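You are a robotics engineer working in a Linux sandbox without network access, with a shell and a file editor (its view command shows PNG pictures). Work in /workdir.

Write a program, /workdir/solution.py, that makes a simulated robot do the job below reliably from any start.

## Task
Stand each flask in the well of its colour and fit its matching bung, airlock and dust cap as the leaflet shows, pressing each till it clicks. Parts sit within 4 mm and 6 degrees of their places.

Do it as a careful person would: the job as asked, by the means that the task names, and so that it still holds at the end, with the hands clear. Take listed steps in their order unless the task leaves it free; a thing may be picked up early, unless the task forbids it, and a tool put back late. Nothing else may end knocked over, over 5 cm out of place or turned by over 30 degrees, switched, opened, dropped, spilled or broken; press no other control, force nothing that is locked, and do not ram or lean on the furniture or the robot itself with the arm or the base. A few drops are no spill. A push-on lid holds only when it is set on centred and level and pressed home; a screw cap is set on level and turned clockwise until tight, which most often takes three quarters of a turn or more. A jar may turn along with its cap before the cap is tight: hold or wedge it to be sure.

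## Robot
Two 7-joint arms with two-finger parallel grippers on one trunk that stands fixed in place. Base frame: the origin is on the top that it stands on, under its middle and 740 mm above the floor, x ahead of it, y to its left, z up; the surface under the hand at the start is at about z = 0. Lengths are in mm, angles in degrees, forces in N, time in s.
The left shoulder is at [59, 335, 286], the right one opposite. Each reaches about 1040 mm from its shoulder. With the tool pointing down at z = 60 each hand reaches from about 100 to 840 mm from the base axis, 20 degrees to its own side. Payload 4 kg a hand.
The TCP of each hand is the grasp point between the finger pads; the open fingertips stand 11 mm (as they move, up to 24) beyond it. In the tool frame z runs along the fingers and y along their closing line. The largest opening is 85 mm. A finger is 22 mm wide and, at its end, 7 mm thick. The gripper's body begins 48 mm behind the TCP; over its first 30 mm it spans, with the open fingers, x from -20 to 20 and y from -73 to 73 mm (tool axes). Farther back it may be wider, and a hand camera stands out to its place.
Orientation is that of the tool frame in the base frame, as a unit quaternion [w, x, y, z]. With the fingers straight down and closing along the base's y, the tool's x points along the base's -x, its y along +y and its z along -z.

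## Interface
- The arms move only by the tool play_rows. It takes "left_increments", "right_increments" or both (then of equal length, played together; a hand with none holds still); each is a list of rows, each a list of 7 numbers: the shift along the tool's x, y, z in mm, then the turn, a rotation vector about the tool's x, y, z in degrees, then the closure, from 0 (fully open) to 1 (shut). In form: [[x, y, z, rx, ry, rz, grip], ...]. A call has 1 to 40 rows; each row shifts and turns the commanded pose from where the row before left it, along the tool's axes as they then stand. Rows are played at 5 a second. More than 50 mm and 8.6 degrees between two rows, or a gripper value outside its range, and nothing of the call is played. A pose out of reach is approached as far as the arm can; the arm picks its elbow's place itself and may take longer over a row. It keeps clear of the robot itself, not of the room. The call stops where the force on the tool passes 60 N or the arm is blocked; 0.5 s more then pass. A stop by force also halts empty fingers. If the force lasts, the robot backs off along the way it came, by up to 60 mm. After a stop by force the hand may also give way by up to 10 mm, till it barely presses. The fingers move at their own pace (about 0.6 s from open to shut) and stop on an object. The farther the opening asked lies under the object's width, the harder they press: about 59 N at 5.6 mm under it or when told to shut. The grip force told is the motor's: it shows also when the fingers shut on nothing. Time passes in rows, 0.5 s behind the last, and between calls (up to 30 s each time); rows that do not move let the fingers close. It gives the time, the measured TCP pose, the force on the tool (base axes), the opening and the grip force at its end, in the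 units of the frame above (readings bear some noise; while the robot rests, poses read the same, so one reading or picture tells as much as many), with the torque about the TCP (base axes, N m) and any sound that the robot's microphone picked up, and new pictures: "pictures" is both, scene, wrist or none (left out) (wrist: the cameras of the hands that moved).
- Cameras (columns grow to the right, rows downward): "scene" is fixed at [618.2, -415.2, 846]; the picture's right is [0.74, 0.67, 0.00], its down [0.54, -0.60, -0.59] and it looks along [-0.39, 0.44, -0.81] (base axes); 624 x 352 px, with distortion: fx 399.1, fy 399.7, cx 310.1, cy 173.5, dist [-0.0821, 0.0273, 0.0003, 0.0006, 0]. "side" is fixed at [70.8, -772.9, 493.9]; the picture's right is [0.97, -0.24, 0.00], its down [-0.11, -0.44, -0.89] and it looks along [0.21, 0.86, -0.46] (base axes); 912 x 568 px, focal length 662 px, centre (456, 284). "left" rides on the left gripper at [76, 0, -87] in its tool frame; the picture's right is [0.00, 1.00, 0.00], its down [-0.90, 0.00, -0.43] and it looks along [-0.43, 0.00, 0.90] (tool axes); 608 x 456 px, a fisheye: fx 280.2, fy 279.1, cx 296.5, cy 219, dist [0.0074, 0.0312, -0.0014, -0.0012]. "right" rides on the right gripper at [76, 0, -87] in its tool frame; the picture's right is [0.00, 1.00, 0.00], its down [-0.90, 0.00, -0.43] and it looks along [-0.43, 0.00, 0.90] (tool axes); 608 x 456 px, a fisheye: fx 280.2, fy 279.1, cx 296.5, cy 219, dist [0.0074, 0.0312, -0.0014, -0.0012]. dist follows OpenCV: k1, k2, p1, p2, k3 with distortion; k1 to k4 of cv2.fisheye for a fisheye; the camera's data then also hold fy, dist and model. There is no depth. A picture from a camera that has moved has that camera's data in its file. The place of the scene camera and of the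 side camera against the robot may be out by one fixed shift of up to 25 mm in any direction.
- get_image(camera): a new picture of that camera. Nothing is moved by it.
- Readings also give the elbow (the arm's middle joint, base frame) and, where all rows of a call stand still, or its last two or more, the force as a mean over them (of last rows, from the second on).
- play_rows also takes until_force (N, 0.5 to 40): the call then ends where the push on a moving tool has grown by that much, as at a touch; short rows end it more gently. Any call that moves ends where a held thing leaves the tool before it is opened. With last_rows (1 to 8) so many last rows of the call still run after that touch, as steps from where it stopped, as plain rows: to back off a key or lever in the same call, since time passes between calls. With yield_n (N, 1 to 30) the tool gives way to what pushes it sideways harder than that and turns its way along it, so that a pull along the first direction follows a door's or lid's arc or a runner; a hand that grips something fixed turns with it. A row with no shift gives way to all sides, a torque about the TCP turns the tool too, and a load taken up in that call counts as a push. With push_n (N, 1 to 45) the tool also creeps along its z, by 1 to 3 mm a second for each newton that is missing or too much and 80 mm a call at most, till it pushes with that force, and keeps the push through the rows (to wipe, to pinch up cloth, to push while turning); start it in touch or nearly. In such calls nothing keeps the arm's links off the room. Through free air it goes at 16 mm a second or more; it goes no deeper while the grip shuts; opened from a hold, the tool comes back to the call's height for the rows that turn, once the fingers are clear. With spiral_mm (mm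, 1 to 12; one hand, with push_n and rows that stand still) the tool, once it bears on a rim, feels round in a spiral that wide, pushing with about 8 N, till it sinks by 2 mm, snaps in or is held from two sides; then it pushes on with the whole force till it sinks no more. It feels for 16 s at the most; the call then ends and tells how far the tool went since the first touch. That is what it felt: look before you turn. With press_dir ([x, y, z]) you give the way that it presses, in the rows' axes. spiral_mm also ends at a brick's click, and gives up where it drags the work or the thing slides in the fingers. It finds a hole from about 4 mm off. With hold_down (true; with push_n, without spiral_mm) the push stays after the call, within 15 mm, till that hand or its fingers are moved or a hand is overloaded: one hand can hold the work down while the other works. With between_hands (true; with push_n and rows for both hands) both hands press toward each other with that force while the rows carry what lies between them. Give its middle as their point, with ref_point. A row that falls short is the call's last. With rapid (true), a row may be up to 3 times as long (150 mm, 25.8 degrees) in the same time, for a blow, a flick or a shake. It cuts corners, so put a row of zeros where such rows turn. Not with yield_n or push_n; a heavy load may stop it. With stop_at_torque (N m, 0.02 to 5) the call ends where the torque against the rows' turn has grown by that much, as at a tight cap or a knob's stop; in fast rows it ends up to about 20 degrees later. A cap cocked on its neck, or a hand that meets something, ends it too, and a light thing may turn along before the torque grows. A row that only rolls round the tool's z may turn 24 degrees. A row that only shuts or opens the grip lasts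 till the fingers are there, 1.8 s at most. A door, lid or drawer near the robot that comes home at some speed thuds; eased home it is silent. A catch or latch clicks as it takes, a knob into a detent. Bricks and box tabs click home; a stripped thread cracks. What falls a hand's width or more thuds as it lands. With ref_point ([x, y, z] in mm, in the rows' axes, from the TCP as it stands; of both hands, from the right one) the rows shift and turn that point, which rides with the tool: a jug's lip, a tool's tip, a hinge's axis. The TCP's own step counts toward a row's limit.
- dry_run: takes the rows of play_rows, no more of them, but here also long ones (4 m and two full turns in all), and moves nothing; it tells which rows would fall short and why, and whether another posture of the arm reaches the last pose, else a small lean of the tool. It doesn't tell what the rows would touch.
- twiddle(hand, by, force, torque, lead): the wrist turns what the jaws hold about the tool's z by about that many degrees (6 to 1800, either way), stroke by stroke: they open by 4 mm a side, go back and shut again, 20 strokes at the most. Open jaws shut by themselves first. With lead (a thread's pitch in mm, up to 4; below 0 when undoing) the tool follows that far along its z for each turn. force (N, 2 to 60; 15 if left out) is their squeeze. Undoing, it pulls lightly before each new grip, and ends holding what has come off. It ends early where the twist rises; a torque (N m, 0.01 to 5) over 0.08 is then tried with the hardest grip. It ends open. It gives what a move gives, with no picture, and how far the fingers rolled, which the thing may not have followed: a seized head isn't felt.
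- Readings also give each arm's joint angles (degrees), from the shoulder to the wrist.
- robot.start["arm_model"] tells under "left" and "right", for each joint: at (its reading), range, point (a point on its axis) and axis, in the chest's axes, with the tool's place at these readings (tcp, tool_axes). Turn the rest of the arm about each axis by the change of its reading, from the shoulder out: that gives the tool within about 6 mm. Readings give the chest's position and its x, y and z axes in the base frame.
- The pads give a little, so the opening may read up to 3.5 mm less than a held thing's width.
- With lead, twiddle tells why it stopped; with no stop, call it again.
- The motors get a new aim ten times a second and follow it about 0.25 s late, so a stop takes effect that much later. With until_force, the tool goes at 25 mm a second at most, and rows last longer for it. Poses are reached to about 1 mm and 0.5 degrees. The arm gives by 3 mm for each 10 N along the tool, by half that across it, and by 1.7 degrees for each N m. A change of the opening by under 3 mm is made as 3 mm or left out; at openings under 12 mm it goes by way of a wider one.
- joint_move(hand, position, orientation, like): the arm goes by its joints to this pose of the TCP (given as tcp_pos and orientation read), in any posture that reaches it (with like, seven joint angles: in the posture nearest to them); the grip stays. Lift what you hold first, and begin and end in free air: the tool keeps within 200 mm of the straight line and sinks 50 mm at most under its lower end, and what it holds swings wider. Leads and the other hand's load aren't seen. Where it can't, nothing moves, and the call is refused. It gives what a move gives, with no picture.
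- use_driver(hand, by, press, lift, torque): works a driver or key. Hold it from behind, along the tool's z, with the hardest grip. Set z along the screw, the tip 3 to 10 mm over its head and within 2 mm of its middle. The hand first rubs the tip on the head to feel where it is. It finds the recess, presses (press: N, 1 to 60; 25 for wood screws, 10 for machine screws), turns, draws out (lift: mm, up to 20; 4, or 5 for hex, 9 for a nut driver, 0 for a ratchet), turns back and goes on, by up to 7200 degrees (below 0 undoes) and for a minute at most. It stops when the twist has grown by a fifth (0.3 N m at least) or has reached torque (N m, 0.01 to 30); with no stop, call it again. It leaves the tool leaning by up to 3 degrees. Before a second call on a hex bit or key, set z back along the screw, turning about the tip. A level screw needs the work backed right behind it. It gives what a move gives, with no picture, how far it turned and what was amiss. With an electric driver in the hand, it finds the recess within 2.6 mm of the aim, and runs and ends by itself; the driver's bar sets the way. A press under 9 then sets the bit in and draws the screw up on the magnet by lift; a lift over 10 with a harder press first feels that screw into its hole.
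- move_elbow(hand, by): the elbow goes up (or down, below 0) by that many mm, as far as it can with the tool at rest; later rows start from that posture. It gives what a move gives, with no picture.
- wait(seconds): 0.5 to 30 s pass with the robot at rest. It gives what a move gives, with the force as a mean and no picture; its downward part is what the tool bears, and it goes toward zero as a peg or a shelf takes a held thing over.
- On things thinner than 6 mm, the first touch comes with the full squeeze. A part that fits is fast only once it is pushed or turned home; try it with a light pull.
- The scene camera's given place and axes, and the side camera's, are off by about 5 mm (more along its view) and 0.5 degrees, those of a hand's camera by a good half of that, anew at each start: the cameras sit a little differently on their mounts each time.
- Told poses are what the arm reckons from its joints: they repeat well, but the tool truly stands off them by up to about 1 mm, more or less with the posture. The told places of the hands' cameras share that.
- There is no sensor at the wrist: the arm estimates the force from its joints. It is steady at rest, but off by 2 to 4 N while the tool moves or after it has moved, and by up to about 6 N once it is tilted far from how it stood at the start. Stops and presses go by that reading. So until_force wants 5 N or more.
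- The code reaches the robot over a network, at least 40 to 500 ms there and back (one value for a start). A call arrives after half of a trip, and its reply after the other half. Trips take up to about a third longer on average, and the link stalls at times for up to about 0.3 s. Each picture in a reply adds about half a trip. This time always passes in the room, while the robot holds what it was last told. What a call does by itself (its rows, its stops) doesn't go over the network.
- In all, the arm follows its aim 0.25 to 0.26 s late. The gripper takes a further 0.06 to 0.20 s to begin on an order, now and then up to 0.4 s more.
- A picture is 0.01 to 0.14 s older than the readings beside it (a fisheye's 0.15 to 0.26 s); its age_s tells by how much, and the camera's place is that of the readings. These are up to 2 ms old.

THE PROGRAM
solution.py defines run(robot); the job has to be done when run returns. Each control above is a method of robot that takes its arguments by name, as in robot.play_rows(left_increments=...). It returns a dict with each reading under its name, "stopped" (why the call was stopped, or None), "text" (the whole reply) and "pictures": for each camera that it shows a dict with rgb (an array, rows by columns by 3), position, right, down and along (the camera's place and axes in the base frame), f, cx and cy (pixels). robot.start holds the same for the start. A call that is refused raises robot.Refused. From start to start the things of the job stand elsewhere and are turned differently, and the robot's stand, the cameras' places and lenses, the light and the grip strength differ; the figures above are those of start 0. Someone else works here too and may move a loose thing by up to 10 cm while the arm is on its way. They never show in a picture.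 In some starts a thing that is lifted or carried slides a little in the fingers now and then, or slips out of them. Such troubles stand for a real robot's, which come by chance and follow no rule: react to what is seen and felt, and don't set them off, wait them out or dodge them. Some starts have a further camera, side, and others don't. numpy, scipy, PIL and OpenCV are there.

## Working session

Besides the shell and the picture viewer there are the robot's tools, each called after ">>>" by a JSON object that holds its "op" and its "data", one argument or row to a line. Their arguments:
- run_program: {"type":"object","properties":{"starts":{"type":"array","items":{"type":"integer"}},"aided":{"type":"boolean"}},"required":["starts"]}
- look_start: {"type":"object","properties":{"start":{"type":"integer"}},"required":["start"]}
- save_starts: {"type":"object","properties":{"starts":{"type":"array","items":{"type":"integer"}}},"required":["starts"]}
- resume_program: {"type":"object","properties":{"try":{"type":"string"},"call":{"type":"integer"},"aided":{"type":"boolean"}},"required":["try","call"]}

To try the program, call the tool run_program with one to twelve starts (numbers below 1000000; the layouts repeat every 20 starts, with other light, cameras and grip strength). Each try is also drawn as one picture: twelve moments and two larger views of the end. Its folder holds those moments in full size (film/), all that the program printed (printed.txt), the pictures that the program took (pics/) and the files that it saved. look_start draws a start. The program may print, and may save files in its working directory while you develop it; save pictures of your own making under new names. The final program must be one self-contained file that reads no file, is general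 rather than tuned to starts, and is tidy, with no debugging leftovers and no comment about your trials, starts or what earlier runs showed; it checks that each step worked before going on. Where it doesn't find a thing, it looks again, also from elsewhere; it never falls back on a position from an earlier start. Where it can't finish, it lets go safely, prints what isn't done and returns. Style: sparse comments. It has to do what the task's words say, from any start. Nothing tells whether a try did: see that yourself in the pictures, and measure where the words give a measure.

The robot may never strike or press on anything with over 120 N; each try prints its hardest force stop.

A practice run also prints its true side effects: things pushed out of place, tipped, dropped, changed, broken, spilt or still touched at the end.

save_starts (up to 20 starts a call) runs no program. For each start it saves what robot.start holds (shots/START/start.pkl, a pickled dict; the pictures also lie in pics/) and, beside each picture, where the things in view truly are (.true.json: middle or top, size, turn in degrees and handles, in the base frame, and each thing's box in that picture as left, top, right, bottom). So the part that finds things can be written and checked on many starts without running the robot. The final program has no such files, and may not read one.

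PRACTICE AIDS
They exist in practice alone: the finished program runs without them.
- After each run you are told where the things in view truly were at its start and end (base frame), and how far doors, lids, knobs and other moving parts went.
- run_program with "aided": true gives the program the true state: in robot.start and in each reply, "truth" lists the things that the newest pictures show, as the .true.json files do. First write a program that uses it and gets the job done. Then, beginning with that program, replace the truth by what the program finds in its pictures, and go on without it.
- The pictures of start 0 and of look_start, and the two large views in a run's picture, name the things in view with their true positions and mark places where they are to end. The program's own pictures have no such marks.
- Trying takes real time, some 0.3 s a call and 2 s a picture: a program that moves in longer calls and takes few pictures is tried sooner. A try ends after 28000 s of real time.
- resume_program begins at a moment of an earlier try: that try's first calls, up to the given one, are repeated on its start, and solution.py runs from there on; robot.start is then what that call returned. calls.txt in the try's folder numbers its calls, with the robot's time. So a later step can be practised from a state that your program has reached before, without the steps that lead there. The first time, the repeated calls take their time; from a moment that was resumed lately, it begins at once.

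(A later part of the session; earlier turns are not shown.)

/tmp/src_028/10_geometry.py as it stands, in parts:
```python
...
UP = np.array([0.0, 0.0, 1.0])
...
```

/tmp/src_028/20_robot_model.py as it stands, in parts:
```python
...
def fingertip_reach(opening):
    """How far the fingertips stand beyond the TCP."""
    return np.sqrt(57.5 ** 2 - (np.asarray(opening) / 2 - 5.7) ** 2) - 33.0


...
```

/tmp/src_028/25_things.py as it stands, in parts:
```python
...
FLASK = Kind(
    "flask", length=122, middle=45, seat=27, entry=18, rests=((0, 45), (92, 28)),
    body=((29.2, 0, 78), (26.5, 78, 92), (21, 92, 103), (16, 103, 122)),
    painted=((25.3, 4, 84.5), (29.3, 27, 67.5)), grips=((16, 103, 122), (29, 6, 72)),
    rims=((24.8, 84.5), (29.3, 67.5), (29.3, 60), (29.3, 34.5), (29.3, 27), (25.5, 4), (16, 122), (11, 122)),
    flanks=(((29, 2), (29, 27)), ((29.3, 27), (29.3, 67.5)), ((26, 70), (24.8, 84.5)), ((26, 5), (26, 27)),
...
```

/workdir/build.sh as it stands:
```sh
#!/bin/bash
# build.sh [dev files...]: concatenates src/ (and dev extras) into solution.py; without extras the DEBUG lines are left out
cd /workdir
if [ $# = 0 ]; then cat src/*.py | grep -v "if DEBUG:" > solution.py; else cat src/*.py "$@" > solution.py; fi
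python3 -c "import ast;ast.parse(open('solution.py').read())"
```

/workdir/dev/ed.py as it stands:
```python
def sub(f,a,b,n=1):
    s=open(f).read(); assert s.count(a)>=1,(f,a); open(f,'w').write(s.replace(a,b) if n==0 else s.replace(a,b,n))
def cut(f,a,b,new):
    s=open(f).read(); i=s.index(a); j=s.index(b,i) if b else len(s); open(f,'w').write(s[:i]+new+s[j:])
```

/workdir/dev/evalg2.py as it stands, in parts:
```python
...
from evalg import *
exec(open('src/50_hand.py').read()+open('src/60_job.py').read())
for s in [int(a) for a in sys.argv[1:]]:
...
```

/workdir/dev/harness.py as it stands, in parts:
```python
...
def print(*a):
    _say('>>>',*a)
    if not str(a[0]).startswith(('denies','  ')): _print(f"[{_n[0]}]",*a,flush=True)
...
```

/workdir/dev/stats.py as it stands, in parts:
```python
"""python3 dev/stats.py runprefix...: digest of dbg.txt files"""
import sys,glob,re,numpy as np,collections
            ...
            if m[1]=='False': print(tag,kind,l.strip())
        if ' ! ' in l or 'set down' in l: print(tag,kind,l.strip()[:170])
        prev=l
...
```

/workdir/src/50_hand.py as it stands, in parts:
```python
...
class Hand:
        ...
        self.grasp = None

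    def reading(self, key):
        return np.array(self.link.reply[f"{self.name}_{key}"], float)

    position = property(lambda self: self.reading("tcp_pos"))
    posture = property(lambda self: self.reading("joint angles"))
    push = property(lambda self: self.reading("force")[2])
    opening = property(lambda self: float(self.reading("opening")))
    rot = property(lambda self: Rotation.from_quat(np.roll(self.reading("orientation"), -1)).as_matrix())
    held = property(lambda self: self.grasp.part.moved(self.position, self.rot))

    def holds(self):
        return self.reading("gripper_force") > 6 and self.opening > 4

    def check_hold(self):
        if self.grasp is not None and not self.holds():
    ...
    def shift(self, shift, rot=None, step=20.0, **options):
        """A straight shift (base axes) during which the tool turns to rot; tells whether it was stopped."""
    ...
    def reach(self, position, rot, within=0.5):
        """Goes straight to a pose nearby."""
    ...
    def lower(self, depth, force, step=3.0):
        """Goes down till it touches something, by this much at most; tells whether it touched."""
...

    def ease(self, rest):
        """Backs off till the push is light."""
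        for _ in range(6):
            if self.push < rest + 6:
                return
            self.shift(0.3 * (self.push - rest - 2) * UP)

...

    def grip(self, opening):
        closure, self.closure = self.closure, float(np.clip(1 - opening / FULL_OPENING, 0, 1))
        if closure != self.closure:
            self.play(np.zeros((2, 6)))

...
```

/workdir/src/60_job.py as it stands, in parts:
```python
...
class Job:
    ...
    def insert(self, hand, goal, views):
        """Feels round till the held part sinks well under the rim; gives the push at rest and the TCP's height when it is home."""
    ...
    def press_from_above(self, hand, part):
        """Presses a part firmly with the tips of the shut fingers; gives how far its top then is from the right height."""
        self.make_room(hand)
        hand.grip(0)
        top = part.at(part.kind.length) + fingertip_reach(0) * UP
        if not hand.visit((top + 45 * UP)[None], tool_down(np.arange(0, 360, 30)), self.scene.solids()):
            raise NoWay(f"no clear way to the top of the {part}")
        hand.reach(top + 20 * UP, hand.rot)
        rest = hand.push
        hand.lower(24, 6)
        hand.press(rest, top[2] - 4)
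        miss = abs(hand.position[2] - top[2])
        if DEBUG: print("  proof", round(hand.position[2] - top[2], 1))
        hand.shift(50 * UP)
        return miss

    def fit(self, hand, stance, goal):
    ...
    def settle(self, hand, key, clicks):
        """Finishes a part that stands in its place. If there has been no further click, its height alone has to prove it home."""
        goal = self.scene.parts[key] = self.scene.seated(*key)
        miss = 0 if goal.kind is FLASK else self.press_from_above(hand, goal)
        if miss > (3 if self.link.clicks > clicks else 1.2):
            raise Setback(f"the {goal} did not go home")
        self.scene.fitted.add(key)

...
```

>>> {"op": "run_program", "data": {
  "starts": [117,137,120,121,122,123,124,125],
  "aided": true
}}

```text
start 117: the program ran to its end; ended at 1557 s after 757 calls; force stops 0; side effects: none; picture: runs/036_start117/film.png
truly, at the start (base frame, mm): slate flask stand middle [350.0, 13.0, 27.0], turned -89.0 degrees; ginger flask middle [214.0, 183.0, 70.0], turned 13.0 degrees; nettle flask middle [211.0, 276.0, 70.0], turned -133.0 degrees; bramble flask middle [422.0, 213.0, 70.0], turned 30.0 degrees; rubber bung middle [206.0, -45.0, 23.0], turned 103.0 degrees; airlock middle [392.0, -144.0, 24.0], turned 74.0 degrees; dust cap middle [116.0, -173.0, 7.0], turned -121.0 degrees; rubber bung middle [234.0, 112.0, 23.0], turned -89.0 degrees; airlock middle [384.0, -371.0, 15.0], turned 94.0 degrees; dust cap middle [179.0, -227.0, 13.0], turned 107.0 degrees; rubber bung middle [398.0, 349.0, 15.0], turned -2.0 degrees; airlock middle [280.0, -328.0, 15.0], turned 174.0 degrees; dust cap middle [107.0, -68.0, 7.0], turned -138.0 degrees; airlock leaflet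 middle [616.0, -58.0, 133.0], turned -90.0 degrees; airlock parts board middle [315.0, 13.0, 13.0], turned -89.0 degrees; teal t-shirt middle [308.0, -539.0, 35.0], its own corners (two of the hem, then the upper outer ends) [[333.0, -599.0, 1.0], [286.0, -548.0, 1.0], [319.0, -433.0, 1.0], [348.0, -515.0, 1.0]], the middle of its top edge [330.0, -523.0, 77.0], 17% lying open
truly, at the end (base frame, mm): slate flask stand middle [353.0, 11.0, 27.0], turned -90.0 degrees; ginger flask middle [353.0, 98.0, 88.0], turned -22.0 degrees; nettle flask middle [354.0, 10.0, 88.0], turned -143.0 degrees; bramble flask middle [354.0, -78.0, 88.0], turned -28.0 degrees; rubber bung middle [353.0, 98.0, 151.0], turned 138.0 degrees; airlock middle [353.0, 98.0, 178.0], turned 50.0 degrees; dust cap middle [353.0, 98.0, 206.0], turned -59.0 degrees; rubber bung middle [354.0, 10.0, 151.0], turned -118.0 degrees; airlock middle [354.0, 10.0, 178.0], turned 91.0 degrees; dust cap middle [354.0, 10.0, 206.0], turned 138.0 degrees; rubber bung middle [354.0, -78.0, 151.0], turned 164.0 degrees; airlock middle [354.0, -78.0, 178.0], turned -34.0 degrees; dust cap middle [354.0, -78.0, 206.0], turned -94.0 degrees
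[662] the fingers missed the red dust cap; looking again
[756] All parts are fitted.
[756] end real 1926 cpu 227

start 137: the program ran to its end; ended at 1497 s after 719 calls; force stops 0; side effects: none; picture: runs/036_start137/film.png
truly, at the start (base frame, mm): slate flask stand middle [350.0, 13.0, 27.0], turned -89.0 degrees; ginger flask middle [214.0, 183.0, 70.0], turned 13.0 degrees; nettle flask middle [211.0, 276.0, 70.0], turned -133.0 degrees; bramble flask middle [422.0, 213.0, 70.0], turned 30.0 degrees; rubber bung middle [206.0, -45.0, 23.0], turned 103.0 degrees; airlock middle [392.0, -144.0, 24.0], turned 74.0 degrees; dust cap middle [116.0, -173.0, 7.0], turned -121.0 degrees; rubber bung middle [234.0, 112.0, 23.0], turned -89.0 degrees; airlock middle [384.0, -371.0, 15.0], turned 94.0 degrees; dust cap middle [179.0, -227.0, 13.0], turned 107.0 degrees; rubber bung middle [398.0, 349.0, 15.0], turned -2.0 degrees; airlock middle [280.0, -328.0, 15.0], turned 174.0 degrees; dust cap middle [107.0, -68.0, 7.0], turned -138.0 degrees; airlock leaflet middle [616.0, -58.0, 133.0], turned -90.0 degrees; airlock parts board middle [315.0, 13.0, 13.0], turned -89.0 degrees; teal t-shirt middle [308.0, -539.0, 35.0], its own corners (two of the hem, then the upper outer ends) [[333.0, -599.0, 1.0], [286.0, -548.0, 1.0], [319.0, -433.0, 1.0], [348.0, -515.0, 1.0]], the middle of its top edge [330.0, -523.0, 77.0], 17% lying open
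truly, at the end (base frame, mm): slate flask stand middle [353.0, 11.0, 27.0], turned -90.0 degrees; ginger flask middle [353.0, 98.0, 88.0], turned 4.0 degrees; nettle flask middle [354.0, 10.0, 88.0], turned 167.0 degrees; bramble flask middle [355.0, -78.0, 88.0], turned -1.0 degrees; rubber bung middle [353.0, 98.0, 151.0], turned 137.0 degrees; airlock middle [353.0, 98.0, 178.0], turned 65.0 degrees; dust cap middle [353.0, 98.0, 206.0], turned -66.0 degrees; rubber bung middle [354.0, 10.0, 151.0], turned -46.0 degrees; airlock middle [354.0, 10.0, 178.0], turned 91.0 degrees; dust cap middle [354.0, 10.0, 206.0], turned 137.0 degrees; rubber bung middle [355.0, -78.0, 151.0], turned 165.0 degrees; airlock middle [355.0, -78.0, 178.0], turned -33.0 degrees; dust cap middle [355.0, -78.0, 206.0], turned -125.0 degrees
[718] All parts are fitted.
[718] end real 1811 cpu 158

start 120: the program ran to its end; ended at 1668 s after 879 calls; force stops 0; side effects: none; picture: runs/036_start120/film.png
truly, at the start (base frame, mm): slate flask stand middle [367.0, 50.0, 27.0], turned 88.0 degrees; ginger flask middle [424.0, 335.0, 70.0], turned 53.0 degrees; nettle flask middle [260.0, 230.0, 70.0], turned 38.0 degrees; bramble flask middle [408.0, 249.0, 70.0], turned 92.0 degrees; rubber bung middle [158.0, -13.0, 14.0], turned 66.0 degrees; airlock middle [428.0, -125.0, 24.0], turned -29.0 degrees; dust cap middle [257.0, 39.0, 16.0], turned -126.0 degrees; rubber bung middle [210.0, 306.0, 23.0], turned 120.0 degrees; airlock middle [296.0, -354.0, 15.0], turned -90.0 degrees; dust cap middle [245.0, -206.0, 16.0], turned -176.0 degrees; rubber bung middle [190.0, -188.0, 23.0], turned 119.0 degrees; airlock middle [363.0, -269.0, 15.0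], turned 172.0 degrees; dust cap middle [81.0, -33.0, 7.0], turned 98.0 degrees; airlock leaflet middle [617.0, 62.0, 133.0], turned -85.0 degrees; airlock parts board middle [305.0, 60.0, 13.0], turned -90.0 degrees
truly, at the end (base frame, mm): slate flask stand middle [370.0, 50.0, 27.0], turned 88.0 degrees; ginger flask middle [368.0, -39.0, 88.0], turned 33.0 degrees; nettle flask middle [371.0, 51.0, 88.0], turned 32.0 degrees; bramble flask middle [374.0, 138.0, 88.0], turned 68.0 degrees; rubber bung middle [368.0, -39.0, 151.0], turned 106.0 degrees; airlock middle [368.0, -39.0, 178.0], turned -99.0 degrees; dust cap middle [368.0, -39.0, 206.0], turned -90.0 degrees; rubber bung middle [371.0, 51.0, 151.0], turned 105.0 degrees; airlock middle [371.0, 51.0, 178.0], turned -123.0 degrees; dust cap middle [371.0, 51.0, 206.0], turned -137.0 degrees; rubber bung middle [374.0, 138.0, 151.0], turned -168.0 degrees; airlock middle [374.0, 138.0, 178.0], turned 57.0 degrees; dust cap middle [374.0, 138.0, 206.0], turned 158.0 degrees
[161] the green flask left the fingers; looking again
[878] All parts are fitted.
[878] end real 2013 cpu 173

start 121: the program ran to its end; ended at 1176 s after 705 calls; force stops 0; side effects: none; picture: runs/036_start121/film.png
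truly, at the start (base frame, mm): slate flask stand middle [389.0, 9.0, 27.0], turned -73.0 degrees; ginger flask middle [319.0, 275.0, 70.0], turned 85.0 degrees; nettle flask middle [212.0, 191.0, 70.0], turned -70.0 degrees; bramble flask middle [498.0, 211.0, 58.0], turned 80.0 degrees; rubber bung middle [121.0, -182.0, 14.0], turned -55.0 degrees; airlock middle [437.0, -188.0, 24.0], turned -61.0 degrees; dust cap middle [193.0, -97.0, 16.0], turned 77.0 degrees; rubber bung middle [246.0, 34.0, 23.0], turned -9.0 degrees; airlock middle [330.0, -255.0, 40.0], turned -90.0 degrees; dust cap middle [180.0, -266.0, 16.0], turned 31.0 degrees; rubber bung middle [211.0, 284.0, 23.0], turned 55.0 degrees; airlock middle [308.0, -383.0, 15.0], turned 86.0 degrees; dust cap middle [119.0, -31.0, 7.0], turned -132.0 degrees; airlock leaflet middle [622.0, 72.0, 133.0], turned -83.0 degrees; airlock parts board middle [305.0, 10.0, 13.0], turned -90.0 degrees; teal t-shirt middle [308.0, -539.0, 35.0], its own corners (two of the hem, then the upper outer ends) [[333.0, -599.0, 1.0], [286.0, -548.0, 1.0], [319.0, -433.0, 1.0], [348.0, -515.0, 1.0]], the middle of its top edge [330.0, -523.0, 77.0], 17% lying open
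truly, at the end (base frame, mm): slate flask stand middle [391.0, 6.0, 27.0], turned -73.0 degrees; ginger flask middle [366.0, 90.0, 88.0], turned 82.0 degrees; nettle flask middle [392.0, 6.0, 88.0], turned -119.0 degrees; bramble flask middle [416.0, -79.0, 88.0], turned 110.0 degrees; rubber bung middle [366.0, 90.0, 151.0], turned -10.0 degrees; airlock middle [366.0, 90.0, 178.0], turned -162.0 degrees; dust cap middle [366.0, 90.0, 206.0], turned 92.0 degrees; rubber bung middle [392.0, 6.0, 151.0], turned 30.0 degrees; airlock middle [392.0, 6.0, 178.0], turned -108.0 degrees; dust cap middle [392.0, 6.0, 206.0], turned 105.0 degrees; rubber bung middle [416.0, -79.0, 151.0], turned 1.0 degrees; airlock middle [416.0, -79.0, 178.0], turned -123.0 degrees; dust cap middle [416.0, -79.0, 206.0], turned -33.0 degrees
[705] All parts are fitted.
[705] end real 1526 cpu 131

start 122: the program ran to its end; ended at 1348 s after 711 calls; force stops 0; side effects: none; picture: runs/036_start122/film.png
truly, at the start (base frame, mm): slate flask stand middle [339.0, 46.0, 27.0], turned 28.0 degrees; ginger flask middle [220.0, 309.0, 70.0], turned -165.0 degrees; nettle flask middle [326.0, 265.0, 70.0], turned -21.0 degrees; bramble flask middle [422.0, 227.0, 70.0], turned 37.0 degrees; rubber bung middle [245.0, -186.0, 23.0], turned -95.0 degrees; airlock middle [388.0, -132.0, 24.0], turned 93.0 degrees; dust cap middle [92.0, -112.0, 7.0], turned 163.0 degrees; rubber bung middle [313.0, 182.0, 23.0], turned -16.0 degrees; airlock middle [236.0, -277.0, 24.0], turned 175.0 degrees; dust cap middle [169.0, -285.0, 14.0], turned 146.0 degrees; rubber bung middle [182.0, 201.0, 23.0], turned 79.0 degrees; airlock middle [417.0, -217.0, 24.0],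 turned 43.0 degrees; dust cap middle [115.0, -29.0, 7.0], turned 76.0 degrees; airlock leaflet middle [622.0, 44.0, 133.0], turned -85.0 degrees; airlock parts board middle [305.0, 10.0, 13.0], turned -90.0 degrees; teal t-shirt middle [308.0, -539.0, 35.0], its own corners (two of the hem, then the upper outer ends) [[333.0, -599.0, 1.0], [286.0, -548.0, 1.0], [319.0, -433.0, 1.0], [348.0, -515.0, 1.0]], the middle of its top edge [330.0, -523.0, 77.0], 17% lying open
truly, at the end (base frame, mm): slate flask stand middle [342.0, 46.0, 27.0], turned 28.0 degrees; ginger flask middle [264.0, 4.0, 88.0], turned 116.0 degrees; nettle flask middle [343.0, 46.0, 88.0], turned -25.0 degrees; bramble flask middle [420.0, 89.0, 88.0], turned 34.0 degrees; rubber bung middle [264.0, 4.0, 151.0], turned -41.0 degrees; airlock middle [264.0, 4.0, 178.0], turned 56.0 degrees; dust cap middle [264.0, 4.0, 206.0], turned -118.0 degrees; rubber bung middle [343.0, 46.0, 151.0], turned -15.0 degrees; airlock middle [343.0, 46.0, 178.0], turned -148.0 degrees; dust cap middle [343.0, 46.0, 206.0], turned -38.0 degrees; rubber bung middle [420.0, 89.0, 151.0], turned 45.0 degrees; airlock middle [420.0, 89.0, 178.0], turned -65.0 degrees; dust cap middle [420.0, 89.0, 206.0], turned 173.0 degrees
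[710] All parts are fitted.
[710] end real 1690 cpu 120

start 123: the program ran to its end; ended at 1528 s after 823 calls; force stops 0; side effects: none; picture: runs/036_start123/film.png
truly, at the start (base frame, mm): slate flask stand middle [340.0, 10.0, 27.0], turned -90.0 degrees; ginger flask middle [289.0, 315.0, 70.0], turned 134.0 degrees; nettle flask middle [86.0, 248.0, 27.0], turned 87.0 degrees; bramble flask middle [390.0, 199.0, 70.0], turned -112.0 degrees; rubber bung middle [232.0, -58.0, 23.0], turned -76.0 degrees; airlock middle [475.0, -165.0, 15.0], turned -21.0 degrees; dust cap middle [144.0, -102.0, 7.0], turned -127.0 degrees; rubber bung middle [177.0, 1.0, 23.0], turned -170.0 degrees; airlock middle [412.0, -220.0, 24.0], turned -8.0 degrees; dust cap middle [214.0, -274.0, 16.0], turned -117.0 degrees; rubber bung middle [256.0, 156.0, 23.0], turned -71.0 degrees; airlock middle [400.0, -294.0, 24.0], turned 84.0 degrees; dust cap middle [56.0, -193.0, 7.0], turned -179.0 degrees; airlock leaflet middle [635.0, 28.0, 133.0], turned -86.0 degrees; teal t-shirt middle [308.0, -539.0, 35.0], its own corners (two of the hem, then the upper outer ends) [[333.0, -599.0, 1.0], [286.0, -548.0, 1.0], [319.0, -433.0, 1.0], [348.0, -515.0, 1.0]], the middle of its top edge [330.0, -523.0, 77.0], 17% lying open; airlock parts board middle [305.0, 10.0, 13.0], turned -90.0 degrees
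truly, at the end (base frame, mm): slate flask stand middle [342.0, 11.0, 27.0], turned -90.0 degrees; ginger flask middle [343.0, 99.0, 88.0], turned 106.0 degrees; nettle flask middle [344.0, 10.0, 88.0], turned -33.0 degrees; bramble flask middle [343.0, -78.0, 88.0], turned -156.0 degrees; rubber bung middle [343.0, 99.0, 151.0], turned -57.0 degrees; airlock middle [343.0, 99.0, 178.0], turned 102.0 degrees; dust cap middle [343.0, 99.0, 206.0], turned -60.0 degrees; rubber bung middle [344.0, 10.0, 151.0], turned 167.0 degrees; airlock middle [344.0, 10.0, 178.0], turned 96.0 degrees; dust cap middle [344.0, 10.0, 206.0], turned -46.0 degrees; rubber bung middle [343.0, -78.0, 151.0], turned -132.0 degrees; airlock middle [343.0, -78.0, 178.0], turned -86.0 degrees; dust cap middle [343.0, -78.0, 206.0], turned -124.0 degrees
[43] the red flask left the fingers; looking again
[666] the fingers missed the red dust cap; looking again
[822] All parts are fitted.
[822] end real 1910 cpu 209

start 124: the program ran to its end; ended at 1387 s after 745 calls; force stops 0; side effects: none; picture: runs/036_start124/film.png
truly, at the start (base frame, mm): slate flask stand middle [296.0, 52.0, 27.0], turned -92.0 degrees; ginger flask middle [357.0, 358.0, 70.0], turned 36.0 degrees; nettle flask middle [192.0, 346.0, 70.0], turned -175.0 degrees; bramble flask middle [323.0, 251.0, 70.0], turned -92.0 degrees; rubber bung middle [72.0, -56.0, 14.0], turned -137.0 degrees; airlock middle [402.0, -149.0, 15.0], turned -33.0 degrees; dust cap middle [212.0, 35.0, 16.0], turned -177.0 degrees; rubber bung middle [175.0, 187.0, 23.0], turned 153.0 degrees; airlock middle [357.0, -207.0, 24.0], turned -45.0 degrees; dust cap middle [349.0, -259.0, 16.0], turned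 -175.0 degrees; rubber bung middle [151.0, 95.0, 23.0], turned 45.0 degrees; airlock middle [244.0, -146.0, 40.0], turned -92.0 degrees; dust cap middle [70.0, 106.0, 7.0], turned 159.0 degrees; airlock leaflet middle [562.0, 84.0, 133.0], turned -92.0 degrees; airlock parts board middle [261.0, 53.0, 13.0], turned -92.0 degrees
truly, at the end (base frame, mm): slate flask stand middle [298.0, 54.0, 27.0], turned -92.0 degrees; ginger flask middle [302.0, 142.0, 88.0], turned -14.0 degrees; nettle flask middle [299.0, 54.0, 88.0], turned -169.0 degrees; bramble flask middle [296.0, -34.0, 88.0], turned -118.0 degrees; rubber bung middle [302.0, 142.0, 151.0], turned 148.0 degrees; airlock middle [302.0, 142.0, 178.0], turned -60.0 degrees; dust cap middle [302.0, 142.0, 206.0], turned -141.0 degrees; rubber bung middle [299.0, 55.0, 151.0], turned 105.0 degrees; airlock middle [299.0, 55.0, 178.0], turned 87.0 degrees; dust cap middle [299.0, 55.0, 206.0], turned -166.0 degrees; rubber bung middle [296.0, -34.0, 151.0], turned 3.0 degrees; airlock middle [296.0, -34.0, 178.0], turned -74.0 degrees; dust cap middle [296.0, -34.0, 206.0], turned 125.0 degrees
[745] All parts are fitted.
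[745] end real 1751 cpu 163

start 125: the program ran to its end; ended at 1476 s after 768 calls; force stops 0; side effects: none; picture: runs/036_start125/film.png
truly, at the start (base frame, mm): slate flask stand middle [340.0, 10.0, 27.0], turned -90.0 degrees; ginger flask middle [334.0, 302.0, 70.0], turned 78.0 degrees; nettle flask middle [190.0, 234.0, 70.0], turned 108.0 degrees; bramble flask middle [510.0, 156.0, 53.0], turned 93.0 degrees; rubber bung middle [224.0, -75.0, 23.0], turned -123.0 degrees; airlock middle [497.0, -107.0, 15.0], turned 30.0 degrees; dust cap middle [149.0, -39.0, 7.0], turned -44.0 degrees; rubber bung middle [238.0, 39.0, 23.0], turned -36.0 degrees; airlock middle [243.0, -303.0, 24.0], turned -43.0 degrees; dust cap middle [217.0, -240.0, 16.0], turned -90.0 degrees; rubber bung middle [161.0, 146.0, 14.0], turned 19.0 degrees; airlock middle [209.0, -311.0, 21.0], turned -17.0 degrees; dust cap middle [135.0, -165.0, 7.0], turned 151.0 degrees; airlock leaflet middle [624.0, 114.0, 133.0], turned -98.0 degrees; airlock parts board middle [305.0, 10.0, 13.0], turned -90.0 degrees; teal t-shirt middle [308.0, -539.0, 35.0], its own corners (two of the hem, then the upper outer ends) [[333.0, -599.0, 1.0], [286.0, -548.0, 1.0], [319.0, -433.0, 1.0], [348.0, -515.0, 1.0]], the middle of its top edge [330.0, -523.0, 77.0], 17% lying open
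truly, at the end (base frame, mm): slate flask stand middle [342.0, 12.0, 27.0], turned -90.0 degrees; ginger flask middle [344.0, 101.0, 88.0], turned 78.0 degrees; nettle flask middle [344.0, 12.0, 88.0], turned 78.0 degrees; bramble flask middle [344.0, -78.0, 88.0], turned 124.0 degrees; rubber bung middle [344.0, 101.0, 151.0], turned -92.0 degrees; airlock middle [344.0, 101.0, 178.0], turned 44.0 degrees; dust cap middle [344.0, 101.0, 206.0], turned -107.0 degrees; rubber bung middle [344.0, 12.0, 151.0], turned -46.0 degrees; airlock middle [344.0, 12.0, 178.0], turned -18.0 degrees; dust cap middle [344.0, 12.0, 206.0], turned -47.0 degrees; rubber bung middle [344.0, -78.0, 151.0], turned -150.0 degrees; airlock middle [344.0, -78.0, 178.0], turned 89.0 degrees; dust cap middle [344.0, -78.0, 206.0], turned -176.0 degrees
[418] the fingers missed the yellow airlock; looking again
[765] All parts are fitted.
[765] end real 1817 cpu 142
```

```bash
cd /workdir; grep -h proof runs/036_*/dbg.txt | awk '{print $NF}' | sort -n | tr '\n' ' '; grep -c snap runs/036_*/dbg.txt; python3 - <<'EOF'
import sys; sys.path.insert(0,'dev')
from ed import *
f='src/50_hand.py'
cut(f,'    def ease(self','    def grip(self','''    def bear(self, spot, depth, step=20.0):
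        """Bears down further and makes up for the arm's sideways give from a spot; tells whether it was stopped."""
        return self.shift(np.append(np.clip(spot - self.position[:2], -1.5, 1.5), -depth), step=step)

    def ease(self, rest, spot=None):
        """Backs off till the push is light."""
        spot = self.position[:2] if spot is None else spot
        for _ in range(6):
            if self.push < rest + 6:
                return
            self.bear(spot, 0.3 * (rest + 2 - self.push))

    def press(self, rest, lowest, enough=np.inf):
        """Presses down with full force, or till the count of clicks is enough, and eases off."""
        spot = self.position[:2]
        while self.link.clicks < enough and self.push < min(rest + 50, 54) and self.position[2] > lowest:
            before = self.position[2], self.push
            stopped = self.bear(spot, np.clip((rest + 56 - self.push) * 0.12, 1.0, 3.5), step=1.8)
            if stopped or self.position[2] > before[0] - 0.05 and self.push < before[1] + 0.05:
                break
        self.ease(rest, spot)

''')
EOF
cat > dev/e9.py <<'EOF'

DEBUG=False
def run(robot):
    job=Job(robot); L,R=job.hands
    def show(tag,y):
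        r=robot.get_image(camera="right")
        print(tag,[(t["name"][-5:],[round(v) for v in t["centre"]]) for t in r.get("truth") or [] if t["name"][-5:] in ("flask","stand","board")])
    L.closure=0.3; L.grip(0)
    rot=L.rot; b0=Hand.bear; verbose=[True]
    def bear(self,*a,**k):
        r=b0(self,*a,**k)
        if verbose[0]: print('  ',self.position,self.reading('force'))
        return r
    Hand.bear=bear
    show('start',0)
    for i in range(10):
        y=(101,13)[i%2]
        top=np.array([350.5,y,213+fingertip_reach(0)])
        L.reach(top+30*UP,rot); L.reach(top+10*UP,rot); rest=L.push; L.lower(14,6)
        if verbose[0]: print('touch',L.position,L.reading('force'))
        L.press(rest,top[2]-4); L.shift(30*UP); verbose[0]=False
        if i%5==4: show('up',y)
EOF
./build.sh dev/e9.py
```

```text
-1.2 -1.1 -1.1 -1.0 -1.0 -1.0 -1.0 -1.0 -0.9 -0.9 -0.9 -0.9 -0.9 -0.8 -0.8 -0.8 -0.7 -0.7 -0.7 -0.6 -0.6 -0.6 -0.5 -0.5 -0.5 -0.5 -0.5 -0.4 -0.4 -0.4 -0.4 -0.3 -0.3 -0.3 -0.3 -0.3 -0.3 -0.3 -0.2 -0.2 -0.2 -0.2 -0.2 -0.2 -0.2 -0.1 -0.1 -0.1 -0.1 -0.1 -0.1 -0.1 -0.1 -0.1 -0.0 -0.0 -0.0 -0.0 -0.0 0.1 0.1 0.1 0.1 0.1 0.1 0.1 0.2 0.2 0.3 0.5 0.6 0.6 runs/036_start117/dbg.txt:9
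runs/036_start120/dbg.txt:9
runs/036_start121/dbg.txt:9
runs/036_start122/dbg.txt:9
runs/036_start123/dbg.txt:9
runs/036_start124/dbg.txt:9
runs/036_start125/dbg.txt:9
runs/036_start137/dbg.txt:9
```

>>> {"op": "resume_program", "data": {
  "try": "029_start117",
  "call": 464,
  "aided": true
}}

```text
start 117: the program ran to its end; ended at 1332 s after 217 calls; force stops 0; side effects: none; picture: runs/037_start117/film.png
truly, at the start (base frame, mm): slate flask stand middle [350.0, 13.0, 27.0], turned -89.0 degrees; ginger flask middle [214.0, 183.0, 70.0], turned 13.0 degrees; nettle flask middle [211.0, 276.0, 70.0], turned -133.0 degrees; bramble flask middle [422.0, 213.0, 70.0], turned 30.0 degrees; rubber bung middle [206.0, -45.0, 23.0], turned 103.0 degrees; airlock middle [392.0, -144.0, 24.0], turned 74.0 degrees; dust cap middle [116.0, -173.0, 7.0], turned -121.0 degrees; rubber bung middle [234.0, 112.0, 23.0], turned -89.0 degrees; airlock middle [384.0, -371.0, 15.0], turned 94.0 degrees; dust cap middle [179.0, -227.0, 13.0], turned 107.0 degrees; rubber bung middle [398.0, 349.0, 15.0], turned -2.0 degrees; airlock middle [280.0, -328.0, 15.0], turned 174.0 degrees; dust cap middle [107.0, -68.0, 7.0], turned -138.0 degrees; airlock leaflet middle [616.0, -58.0, 133.0], turned -90.0 degrees; airlock parts board middle [315.0, 13.0, 13.0], turned -89.0 degrees; teal t-shirt middle [308.0, -539.0, 35.0], its own corners (two of the hem, then the upper outer ends) [[333.0, -599.0, 1.0], [286.0, -548.0, 1.0], [319.0, -433.0, 1.0], [348.0, -515.0, 1.0]], the middle of its top edge [330.0, -523.0, 77.0], 17% lying open
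truly, at the end (base frame, mm): slate flask stand middle [352.0, 12.0, 27.0], turned -90.0 degrees; ginger flask middle [352.0, 99.0, 88.0], turned 6.0 degrees; nettle flask middle [353.0, 11.0, 88.0], turned 154.0 degrees; bramble flask middle [352.0, -77.0, 88.0], turned -23.0 degrees; rubber bung middle [352.0, 99.0, 151.0], turned 164.0 degrees; airlock middle [352.0, 99.0, 178.0], turned 48.0 degrees; dust cap middle [352.0, 99.0, 206.0], turned -72.0 degrees; rubber bung middle [353.0, 11.0, 151.0], turned -128.0 degrees; airlock middle [353.0, 11.0, 178.0], turned 87.0 degrees; dust cap middle [353.0, 11.0, 206.0], turned 138.0 degrees; rubber bung middle [352.0, -77.0, 151.0], turned 165.0 degrees; airlock middle [352.0, -77.0, 178.0], turned -34.0 degrees; dust cap middle [107.0, -68.0, 7.0], turned -138.0 degrees; airlock parts board middle [317.0, 12.0, 13.0], turned -90.0 degrees; airlock leaflet middle [616.0, -58.0, 133.0], turned -90.0 degrees
start [('stand', [351, 13, 27]), ('flask', [350, 101, 88]), ('flask', [350, 13, 88]), ('flask', [350, -75, 88]), ('board', [316, 13, 13])]
touch [350.5 100.8 238.5] [ 3.  -1.2  0.6]
   [350.6 100.7 238.4] [ 1.9 -0.5  6.6]
   [350.7 100.8 238.2] [ 1.2  0.1 14. ]
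   [350.9 100.6 237.8] [-0.5  1.1 20.7]
   [350.8 100.5 236.8] [-0.3  3.  24.5]
   [350.9 100.4 236.8] [-0.7  3.2 32.6]
   [350.5 101.  236.7] [-1.6  2.8 36.7]
   [351.  100.3 236.7] [-2.2  3.7 43. ]
   [350.8 100.6 236.6] [-2.5  4.3 45.3]
   [350.7 100.7 236.6] [-3.   4.6 49.3]
   [350.8 100.7 236.6] [-3.4  4.7 51.4]
   [350.5 100.9 236.8] [ 3.  -0.5 20.5]
   [349.8 101.6 237.1] [ 4.  -1.4 10.2]
   [349.8 101.2 237.1] [ 3.8 -0.1  6.8]
   [349.7 101.4 237.2] [ 3.6 -0.6  3.1]
up [('stand', [351, 12, 27]), ('flask', [351, 100, 88]), ('flask', [352, 12, 88]), ('flask', [351, -76, 88]), ('board', [316, 12, 13])]
up [('stand', [352, 12, 27]), ('flask', [352, 99, 88]), ('flask', [353, 11, 88]), ('flask', [352, -77, 88]), ('board', [317, 12, 13])]
```

```bash
cd /workdir; python3 - <<'EOF'
import sys; sys.path.insert(0,'dev')
from ed import *
f='src/50_hand.py'
sub(f,'np.clip(spot - self.position[:2], -1.5, 1.5)','np.clip(spot - self.unbent, -1.5, 1.5)')
sub(f,'spot = self.position[:2] if spot','spot = self.unbent if spot')
sub(f,'        spot = self.position[:2]\n','        spot = self.unbent\n')
sub(f,'''    opening = property(''','''    unbent = property(lambda self: (self.position - 0.3 * self.reading("force"))[:2])   # x and y without a load from the side
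    opening = property(''')
EOF
./build.sh dev/e9.py
```

```text
(no output)
```

>>> {"op": "resume_program", "data": {
  "try": "029_start117",
  "call": 464,
  "aided": true
}}

```text
start 117: the program ran to its end; ended at 1348 s after 227 calls; force stops 0; side effects: none; picture: runs/038_start117/film.png
truly, at the start (base frame, mm): slate flask stand middle [350.0, 13.0, 27.0], turned -89.0 degrees; ginger flask middle [214.0, 183.0, 70.0], turned 13.0 degrees; nettle flask middle [211.0, 276.0, 70.0], turned -133.0 degrees; bramble flask middle [422.0, 213.0, 70.0], turned 30.0 degrees; rubber bung middle [206.0, -45.0, 23.0], turned 103.0 degrees; airlock middle [392.0, -144.0, 24.0], turned 74.0 degrees; dust cap middle [116.0, -173.0, 7.0], turned -121.0 degrees; rubber bung middle [234.0, 112.0, 23.0], turned -89.0 degrees; airlock middle [384.0, -371.0, 15.0], turned 94.0 degrees; dust cap middle [179.0, -227.0, 13.0], turned 107.0 degrees; rubber bung middle [398.0, 349.0, 15.0], turned -2.0 degrees; airlock middle [280.0, -328.0, 15.0], turned 174.0 degrees; dust cap middle [107.0, -68.0, 7.0], turned -138.0 degrees; airlock leaflet middle [616.0, -58.0, 133.0], turned -90.0 degrees; airlock parts board middle [315.0, 13.0, 13.0], turned -89.0 degrees; teal t-shirt middle [308.0, -539.0, 35.0], its own corners (two of the hem, then the upper outer ends) [[333.0, -599.0, 1.0], [286.0, -548.0, 1.0], [319.0, -433.0, 1.0], [348.0, -515.0, 1.0]], the middle of its top edge [330.0, -523.0, 77.0], 17% lying open
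truly, at the end (base frame, mm): slate flask stand middle [351.0, 13.0, 27.0], turned -90.0 degrees; ginger flask middle [352.0, 100.0, 88.0], turned 6.0 degrees; nettle flask middle [352.0, 12.0, 88.0], turned 154.0 degrees; bramble flask middle [351.0, -76.0, 88.0], turned -23.0 degrees; rubber bung middle [352.0, 100.0, 151.0], turned 163.0 degrees; airlock middle [352.0, 100.0, 178.0], turned 47.0 degrees; dust cap middle [352.0, 100.0, 206.0], turned -73.0 degrees; rubber bung middle [352.0, 12.0, 151.0], turned -128.0 degrees; airlock middle [352.0, 12.0, 178.0], turned 87.0 degrees; dust cap middle [352.0, 12.0, 206.0], turned 138.0 degrees; rubber bung middle [351.0, -76.0, 151.0], turned 165.0 degrees; airlock middle [351.0, -76.0, 178.0], turned -34.0 degrees; dust cap middle [107.0, -68.0, 7.0], turned -138.0 degrees; airlock parts board middle [316.0, 12.0, 13.0], turned -90.0 degrees; airlock leaflet middle [616.0, -58.0, 133.0], turned -90.0 degrees
start [('stand', [351, 13, 27]), ('flask', [350, 101, 88]), ('flask', [350, 13, 88]), ('flask', [350, -75, 88]), ('board', [316, 13, 13])]
touch [350.5 100.8 238.5] [ 3.  -1.2  0.6]
   [350.6 100.7 238.4] [ 1.9 -0.5  6.6]
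   [350.7 100.8 238.2] [-0.1 -0.6 14.9]
   [350.4 100.8 238.1] [ 1.3 -0.5 20.5]
   [350.1 101.1 237. ] [ 0.5  1.1 25.1]
   [350.1 101.1 236.9] [-0.5  2.1 33.3]
   [350.1 101.1 236.8] [-0.6  1.3 37.1]
   [350.  101.2 236.8] [-0.4  1.7 42.2]
   [349.9 101.2 236.8] [ 0.5  1.3 42.9]
   [349.9 101.1 236.8] [-0.3  1.9 46.9]
   [349.9 101.2 236.7] [-0.3  0.1 48.9]
   [349.8 101.2 236.7] [ 0.7  1.3 51. ]
   [349.1 102.1 237.1] [ 4.1 -2.6 21.5]
   [349.  102.  237.2] [ 3.9 -2.2 11.1]
   [350.2 101.4 237. ] [ 2.7 -1.6  6.2]
up [('stand', [351, 13, 27]), ('flask', [351, 101, 88]), ('flask', [351, 12, 88]), ('flask', [351, -75, 88]), ('board', [316, 13, 13])]
up [('stand', [351, 13, 27]), ('flask', [352, 100, 88]), ('flask', [352, 12, 88]), ('flask', [351, -76, 88]), ('board', [316, 12, 13])]
```

```bash
cd /workdir; python3 - <<'EOF'
import sys; sys.path.insert(0,'dev')
from ed import *
f='src/60_job.py'
sub(f,'gives how far its top then is from the right height.','gives how far it then stands proud.')
sub(f,'miss = abs(hand.position[2] - top[2])','proud = hand.position[2] - top[2]')
sub(f,'        return miss\n','        return proud\n')
sub(f,'''        miss = 0 if goal.kind is FLASK else self.press_from_above(hand, goal)
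        if miss > (3 if self.link.clicks > clicks else 1.2):''','''        proud = 0 if goal.kind is FLASK else self.press_from_above(hand, goal)
        if not -3 < proud < (3 if self.link.clicks > clicks else 1):''')
sub('dev/stats.py',"r'press (\\w+) peak","r'press clicks (\\w+) peak")
sub('dev/stats.py',"if ' ! ' in l or","if ' ! ' in l and 'snap' not in l or")
EOF
sed -n '/def insert/,/# deciding/p' src/60_job.py; cat dev/drop.py; cat dev/cover.py
```

```text
    def insert(self, hand, goal, views):
        """Feels round till the held part sinks well under the rim; gives the push at rest and the TCP's height when it is home."""
        entry = goal.kind.entry
        above = (entry + 6) * UP
        home, rot = self.aim(hand, views, goal)
        hand.come_down(home + above + 4 * UP, rot)
        offsets, touches = list(SEARCH), []
        while offsets:
            offset, views = offsets.pop(0), self.look_with_both()
            self.check_grasp(hand, views)
            home, rot = self.aim(hand, views, goal)
            hand.reach(home + offset + above, rot)
            rest = hand.push
            hand.lower(above[2] + 4, 6)
            touches.append((hand.position[2] - home[2], offset))
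            rim = np.clip(max(height for height, _ in touches), entry, entry + 4.5)
            if touches[-1][0] < rim - 0.52 * entry:
                return rest, home[2]
            offsets[:0] = [offset for height, offset in touches if height < rim - 0.52 * entry][:1]
            touches = [touch for touch in touches if touch[0] >= rim - 0.52 * entry]
            hand.shift((home + above + 4 - hand.position) * UP)
        self.unsure = None
        raise Setback(f"the {goal} did not go in")

    def press_from_above(self, hand, part):
        """Presses a part firmly with the tips of the shut fingers; gives how far it then stands proud."""
        self.make_room(hand)
        hand.grip(0)
        top = part.at(part.kind.length) + fingertip_reach(0) * UP
        if not hand.visit((top + 45 * UP)[None], tool_down(np.arange(0, 360, 30)), self.scene.solids()):
            raise NoWay(f"no clear way to the top of the {part}")
        hand.reach(top + 20 * UP, hand.rot)
        rest = hand.push
        hand.lower(24, 6)
        hand.press(rest, top[2] - 4)
        proud = hand.position[2] - top[2]
        if DEBUG: print("  proof", round(hand.position[2] - top[2], 1))
        hand.shift(50 * UP)
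        return proud

    def fit(self, hand, stance, goal):
        scene = self.scene
        stance, views = self.hover(hand, goal, stance)
        if goal.kind is not FLASK and scene.denies(views, scene.seated(KINDS[KINDS.index(goal.kind) - 1], goal.colour)):
            self.unsure = None
            raise Setback(f"what takes the {goal} is not in its place")
        clicks = self.link.clicks
        rest, height = self.insert(hand, goal, views)
        if goal.kind is FLASK:
            hand.lower(hand.position[2] - height + 11, 6)
            hand.ease(rest)
            if hand.position[2] < height - 8:
                self.unsure = None
                raise Setback(f"there is no well under the {goal}")
            home = hand.position[2] < height + 5
        else:
            hand.grip(0)
            hand.press(rest, height - 4, clicks + 1)
            home = self.link.clicks > clicks
        self.release(hand, stance, goal)
        self.unsure = goal.centre
        if scene.denies(self.look_with_both(), goal):
            raise Setback(f"the {goal} did not stay in its place")
        if home:
            self.settle(hand, goal.key, clicks)

    def settle(self, hand, key, clicks):
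        """Finishes a part that stands in its place. If there has been no further click, its height alone has to prove it home."""
        goal = self.scene.parts[key] = self.scene.seated(*key)
        proud = 0 if goal.kind is FLASK else self.press_from_above(hand, goal)
        if not -3 < proud < (3 if self.link.clicks > clicks else 1):
            raise Setback(f"the {goal} did not go home")
        self.scene.fitted.add(key)

    # deciding

# practice only: lets go of some carried parts so that the recovery gets exercised
_rnd=np.random.default_rng(); _drops={(k,COLOURS[_rnd.integers(3)]) for k in (BUNG,AIRLOCK,CAP)}
_hop0=Hand.hop
def _hop1(self,posture,splits=4):
    p=self.grasp and self.grasp.part
    if p and p.key in _drops and splits==4:
        _drops.remove(p.key); _hop0(self,self.posture+(posture-self.posture)*_rnd.uniform(0.1,1))
        print('dropping',p,self.position.round()); self.grip(self.opening+8); self.check_hold()
    return _hop0(self,posture,splits)
Hand.hop=_hop1
"""share of random tight poses that can be taken: cover.py kindindex count [gap]"""
import sys; sys.path.insert(0,'dev')
from evalg import *
def poses(kind,n,seed=0,gap=False):
    rnd=np.random.default_rng(seed); out=[]
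    while len(out)<n:
        S=scene_of(int(rnd.choice([20,22,23,25,26,27,28,30,31,33,35,36,37,39]))); S.parts={}
        for k in KINDS[:KINDS.index(kind)+1]:
            for c in COLOURS:
                if (k,c)!=(kind,'yellow'): S.parts[k,c]=S.seated(k,c); S.fitted.add((k,c))
        sol=S.solids()
        lean=rnd.random()<.5
        for _ in range(3000):
            xy=S.board.point([rnd.uniform(140,175),rnd.uniform(-30,85),0]) if gap else S.board.point([rnd.uniform(-340,400),rnd.uniform(-300,260),0])
            tilt,h=kind.rests[rnd.integers(len(kind.rests))]
            if tilt==180 : continue
            p=Part(kind,'yellow',xy+(S.floor(xy)+h)*UP,heading(rnd.uniform(0,360),tilt))
            if S.floor(xy)>30: continue
            if lean:
                p=replace(p,axis=heading(rnd.uniform(0,360),np.clip(tilt+rnd.normal()*25,0,180)))
                p=replace(p,centre=xy+(min(S.floor(xy),9)+kind.hang(p.axis[2]))*UP)
                if not S.leans(p): continue
            sk=p.skin(); d=[s.distance(sk).min() for s in sol+H[0].arm.column+H[1].arm.column]
            d2=[x for x,s in zip(d,sol+H[0].arm.column+H[1].arm.column) if s is not S.supports[0]]
            if min(d)>-0.7 and min(d2)<20 and S.floor(xy)<20:
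                S.parts[p.key]=p; out.append((S,p)); break
    return out
if __name__=='__main__':
    kind=KINDS[int(sys.argv[1])]; res=collections.Counter()
    for i,(S,p) in enumerate(poses(kind,int(sys.argv[2]),gap='gap' in sys.argv)):
        t=time.time(); P=Planner(S,p,H); plan=P.best(fitting_grasps(kind),S.seated(*p.key)); r='direct' if plan else 'move' if P.can_take() else 'NONE'
        res[r]+=1
        if r=='NONE': print(i,r,S.board.local(p.centre).round(),p.centre.round(),'yaw %.0f tilt %.0f'%(yaw_of(p.axis),angle_between(p.axis,UP)),'%.1fs'%(time.time()-t),flush=True)
    print(kind.name,dict(res))
```

```bash
cd /workdir; ./build.sh dev/harness.py
```

```text
(no output)
```

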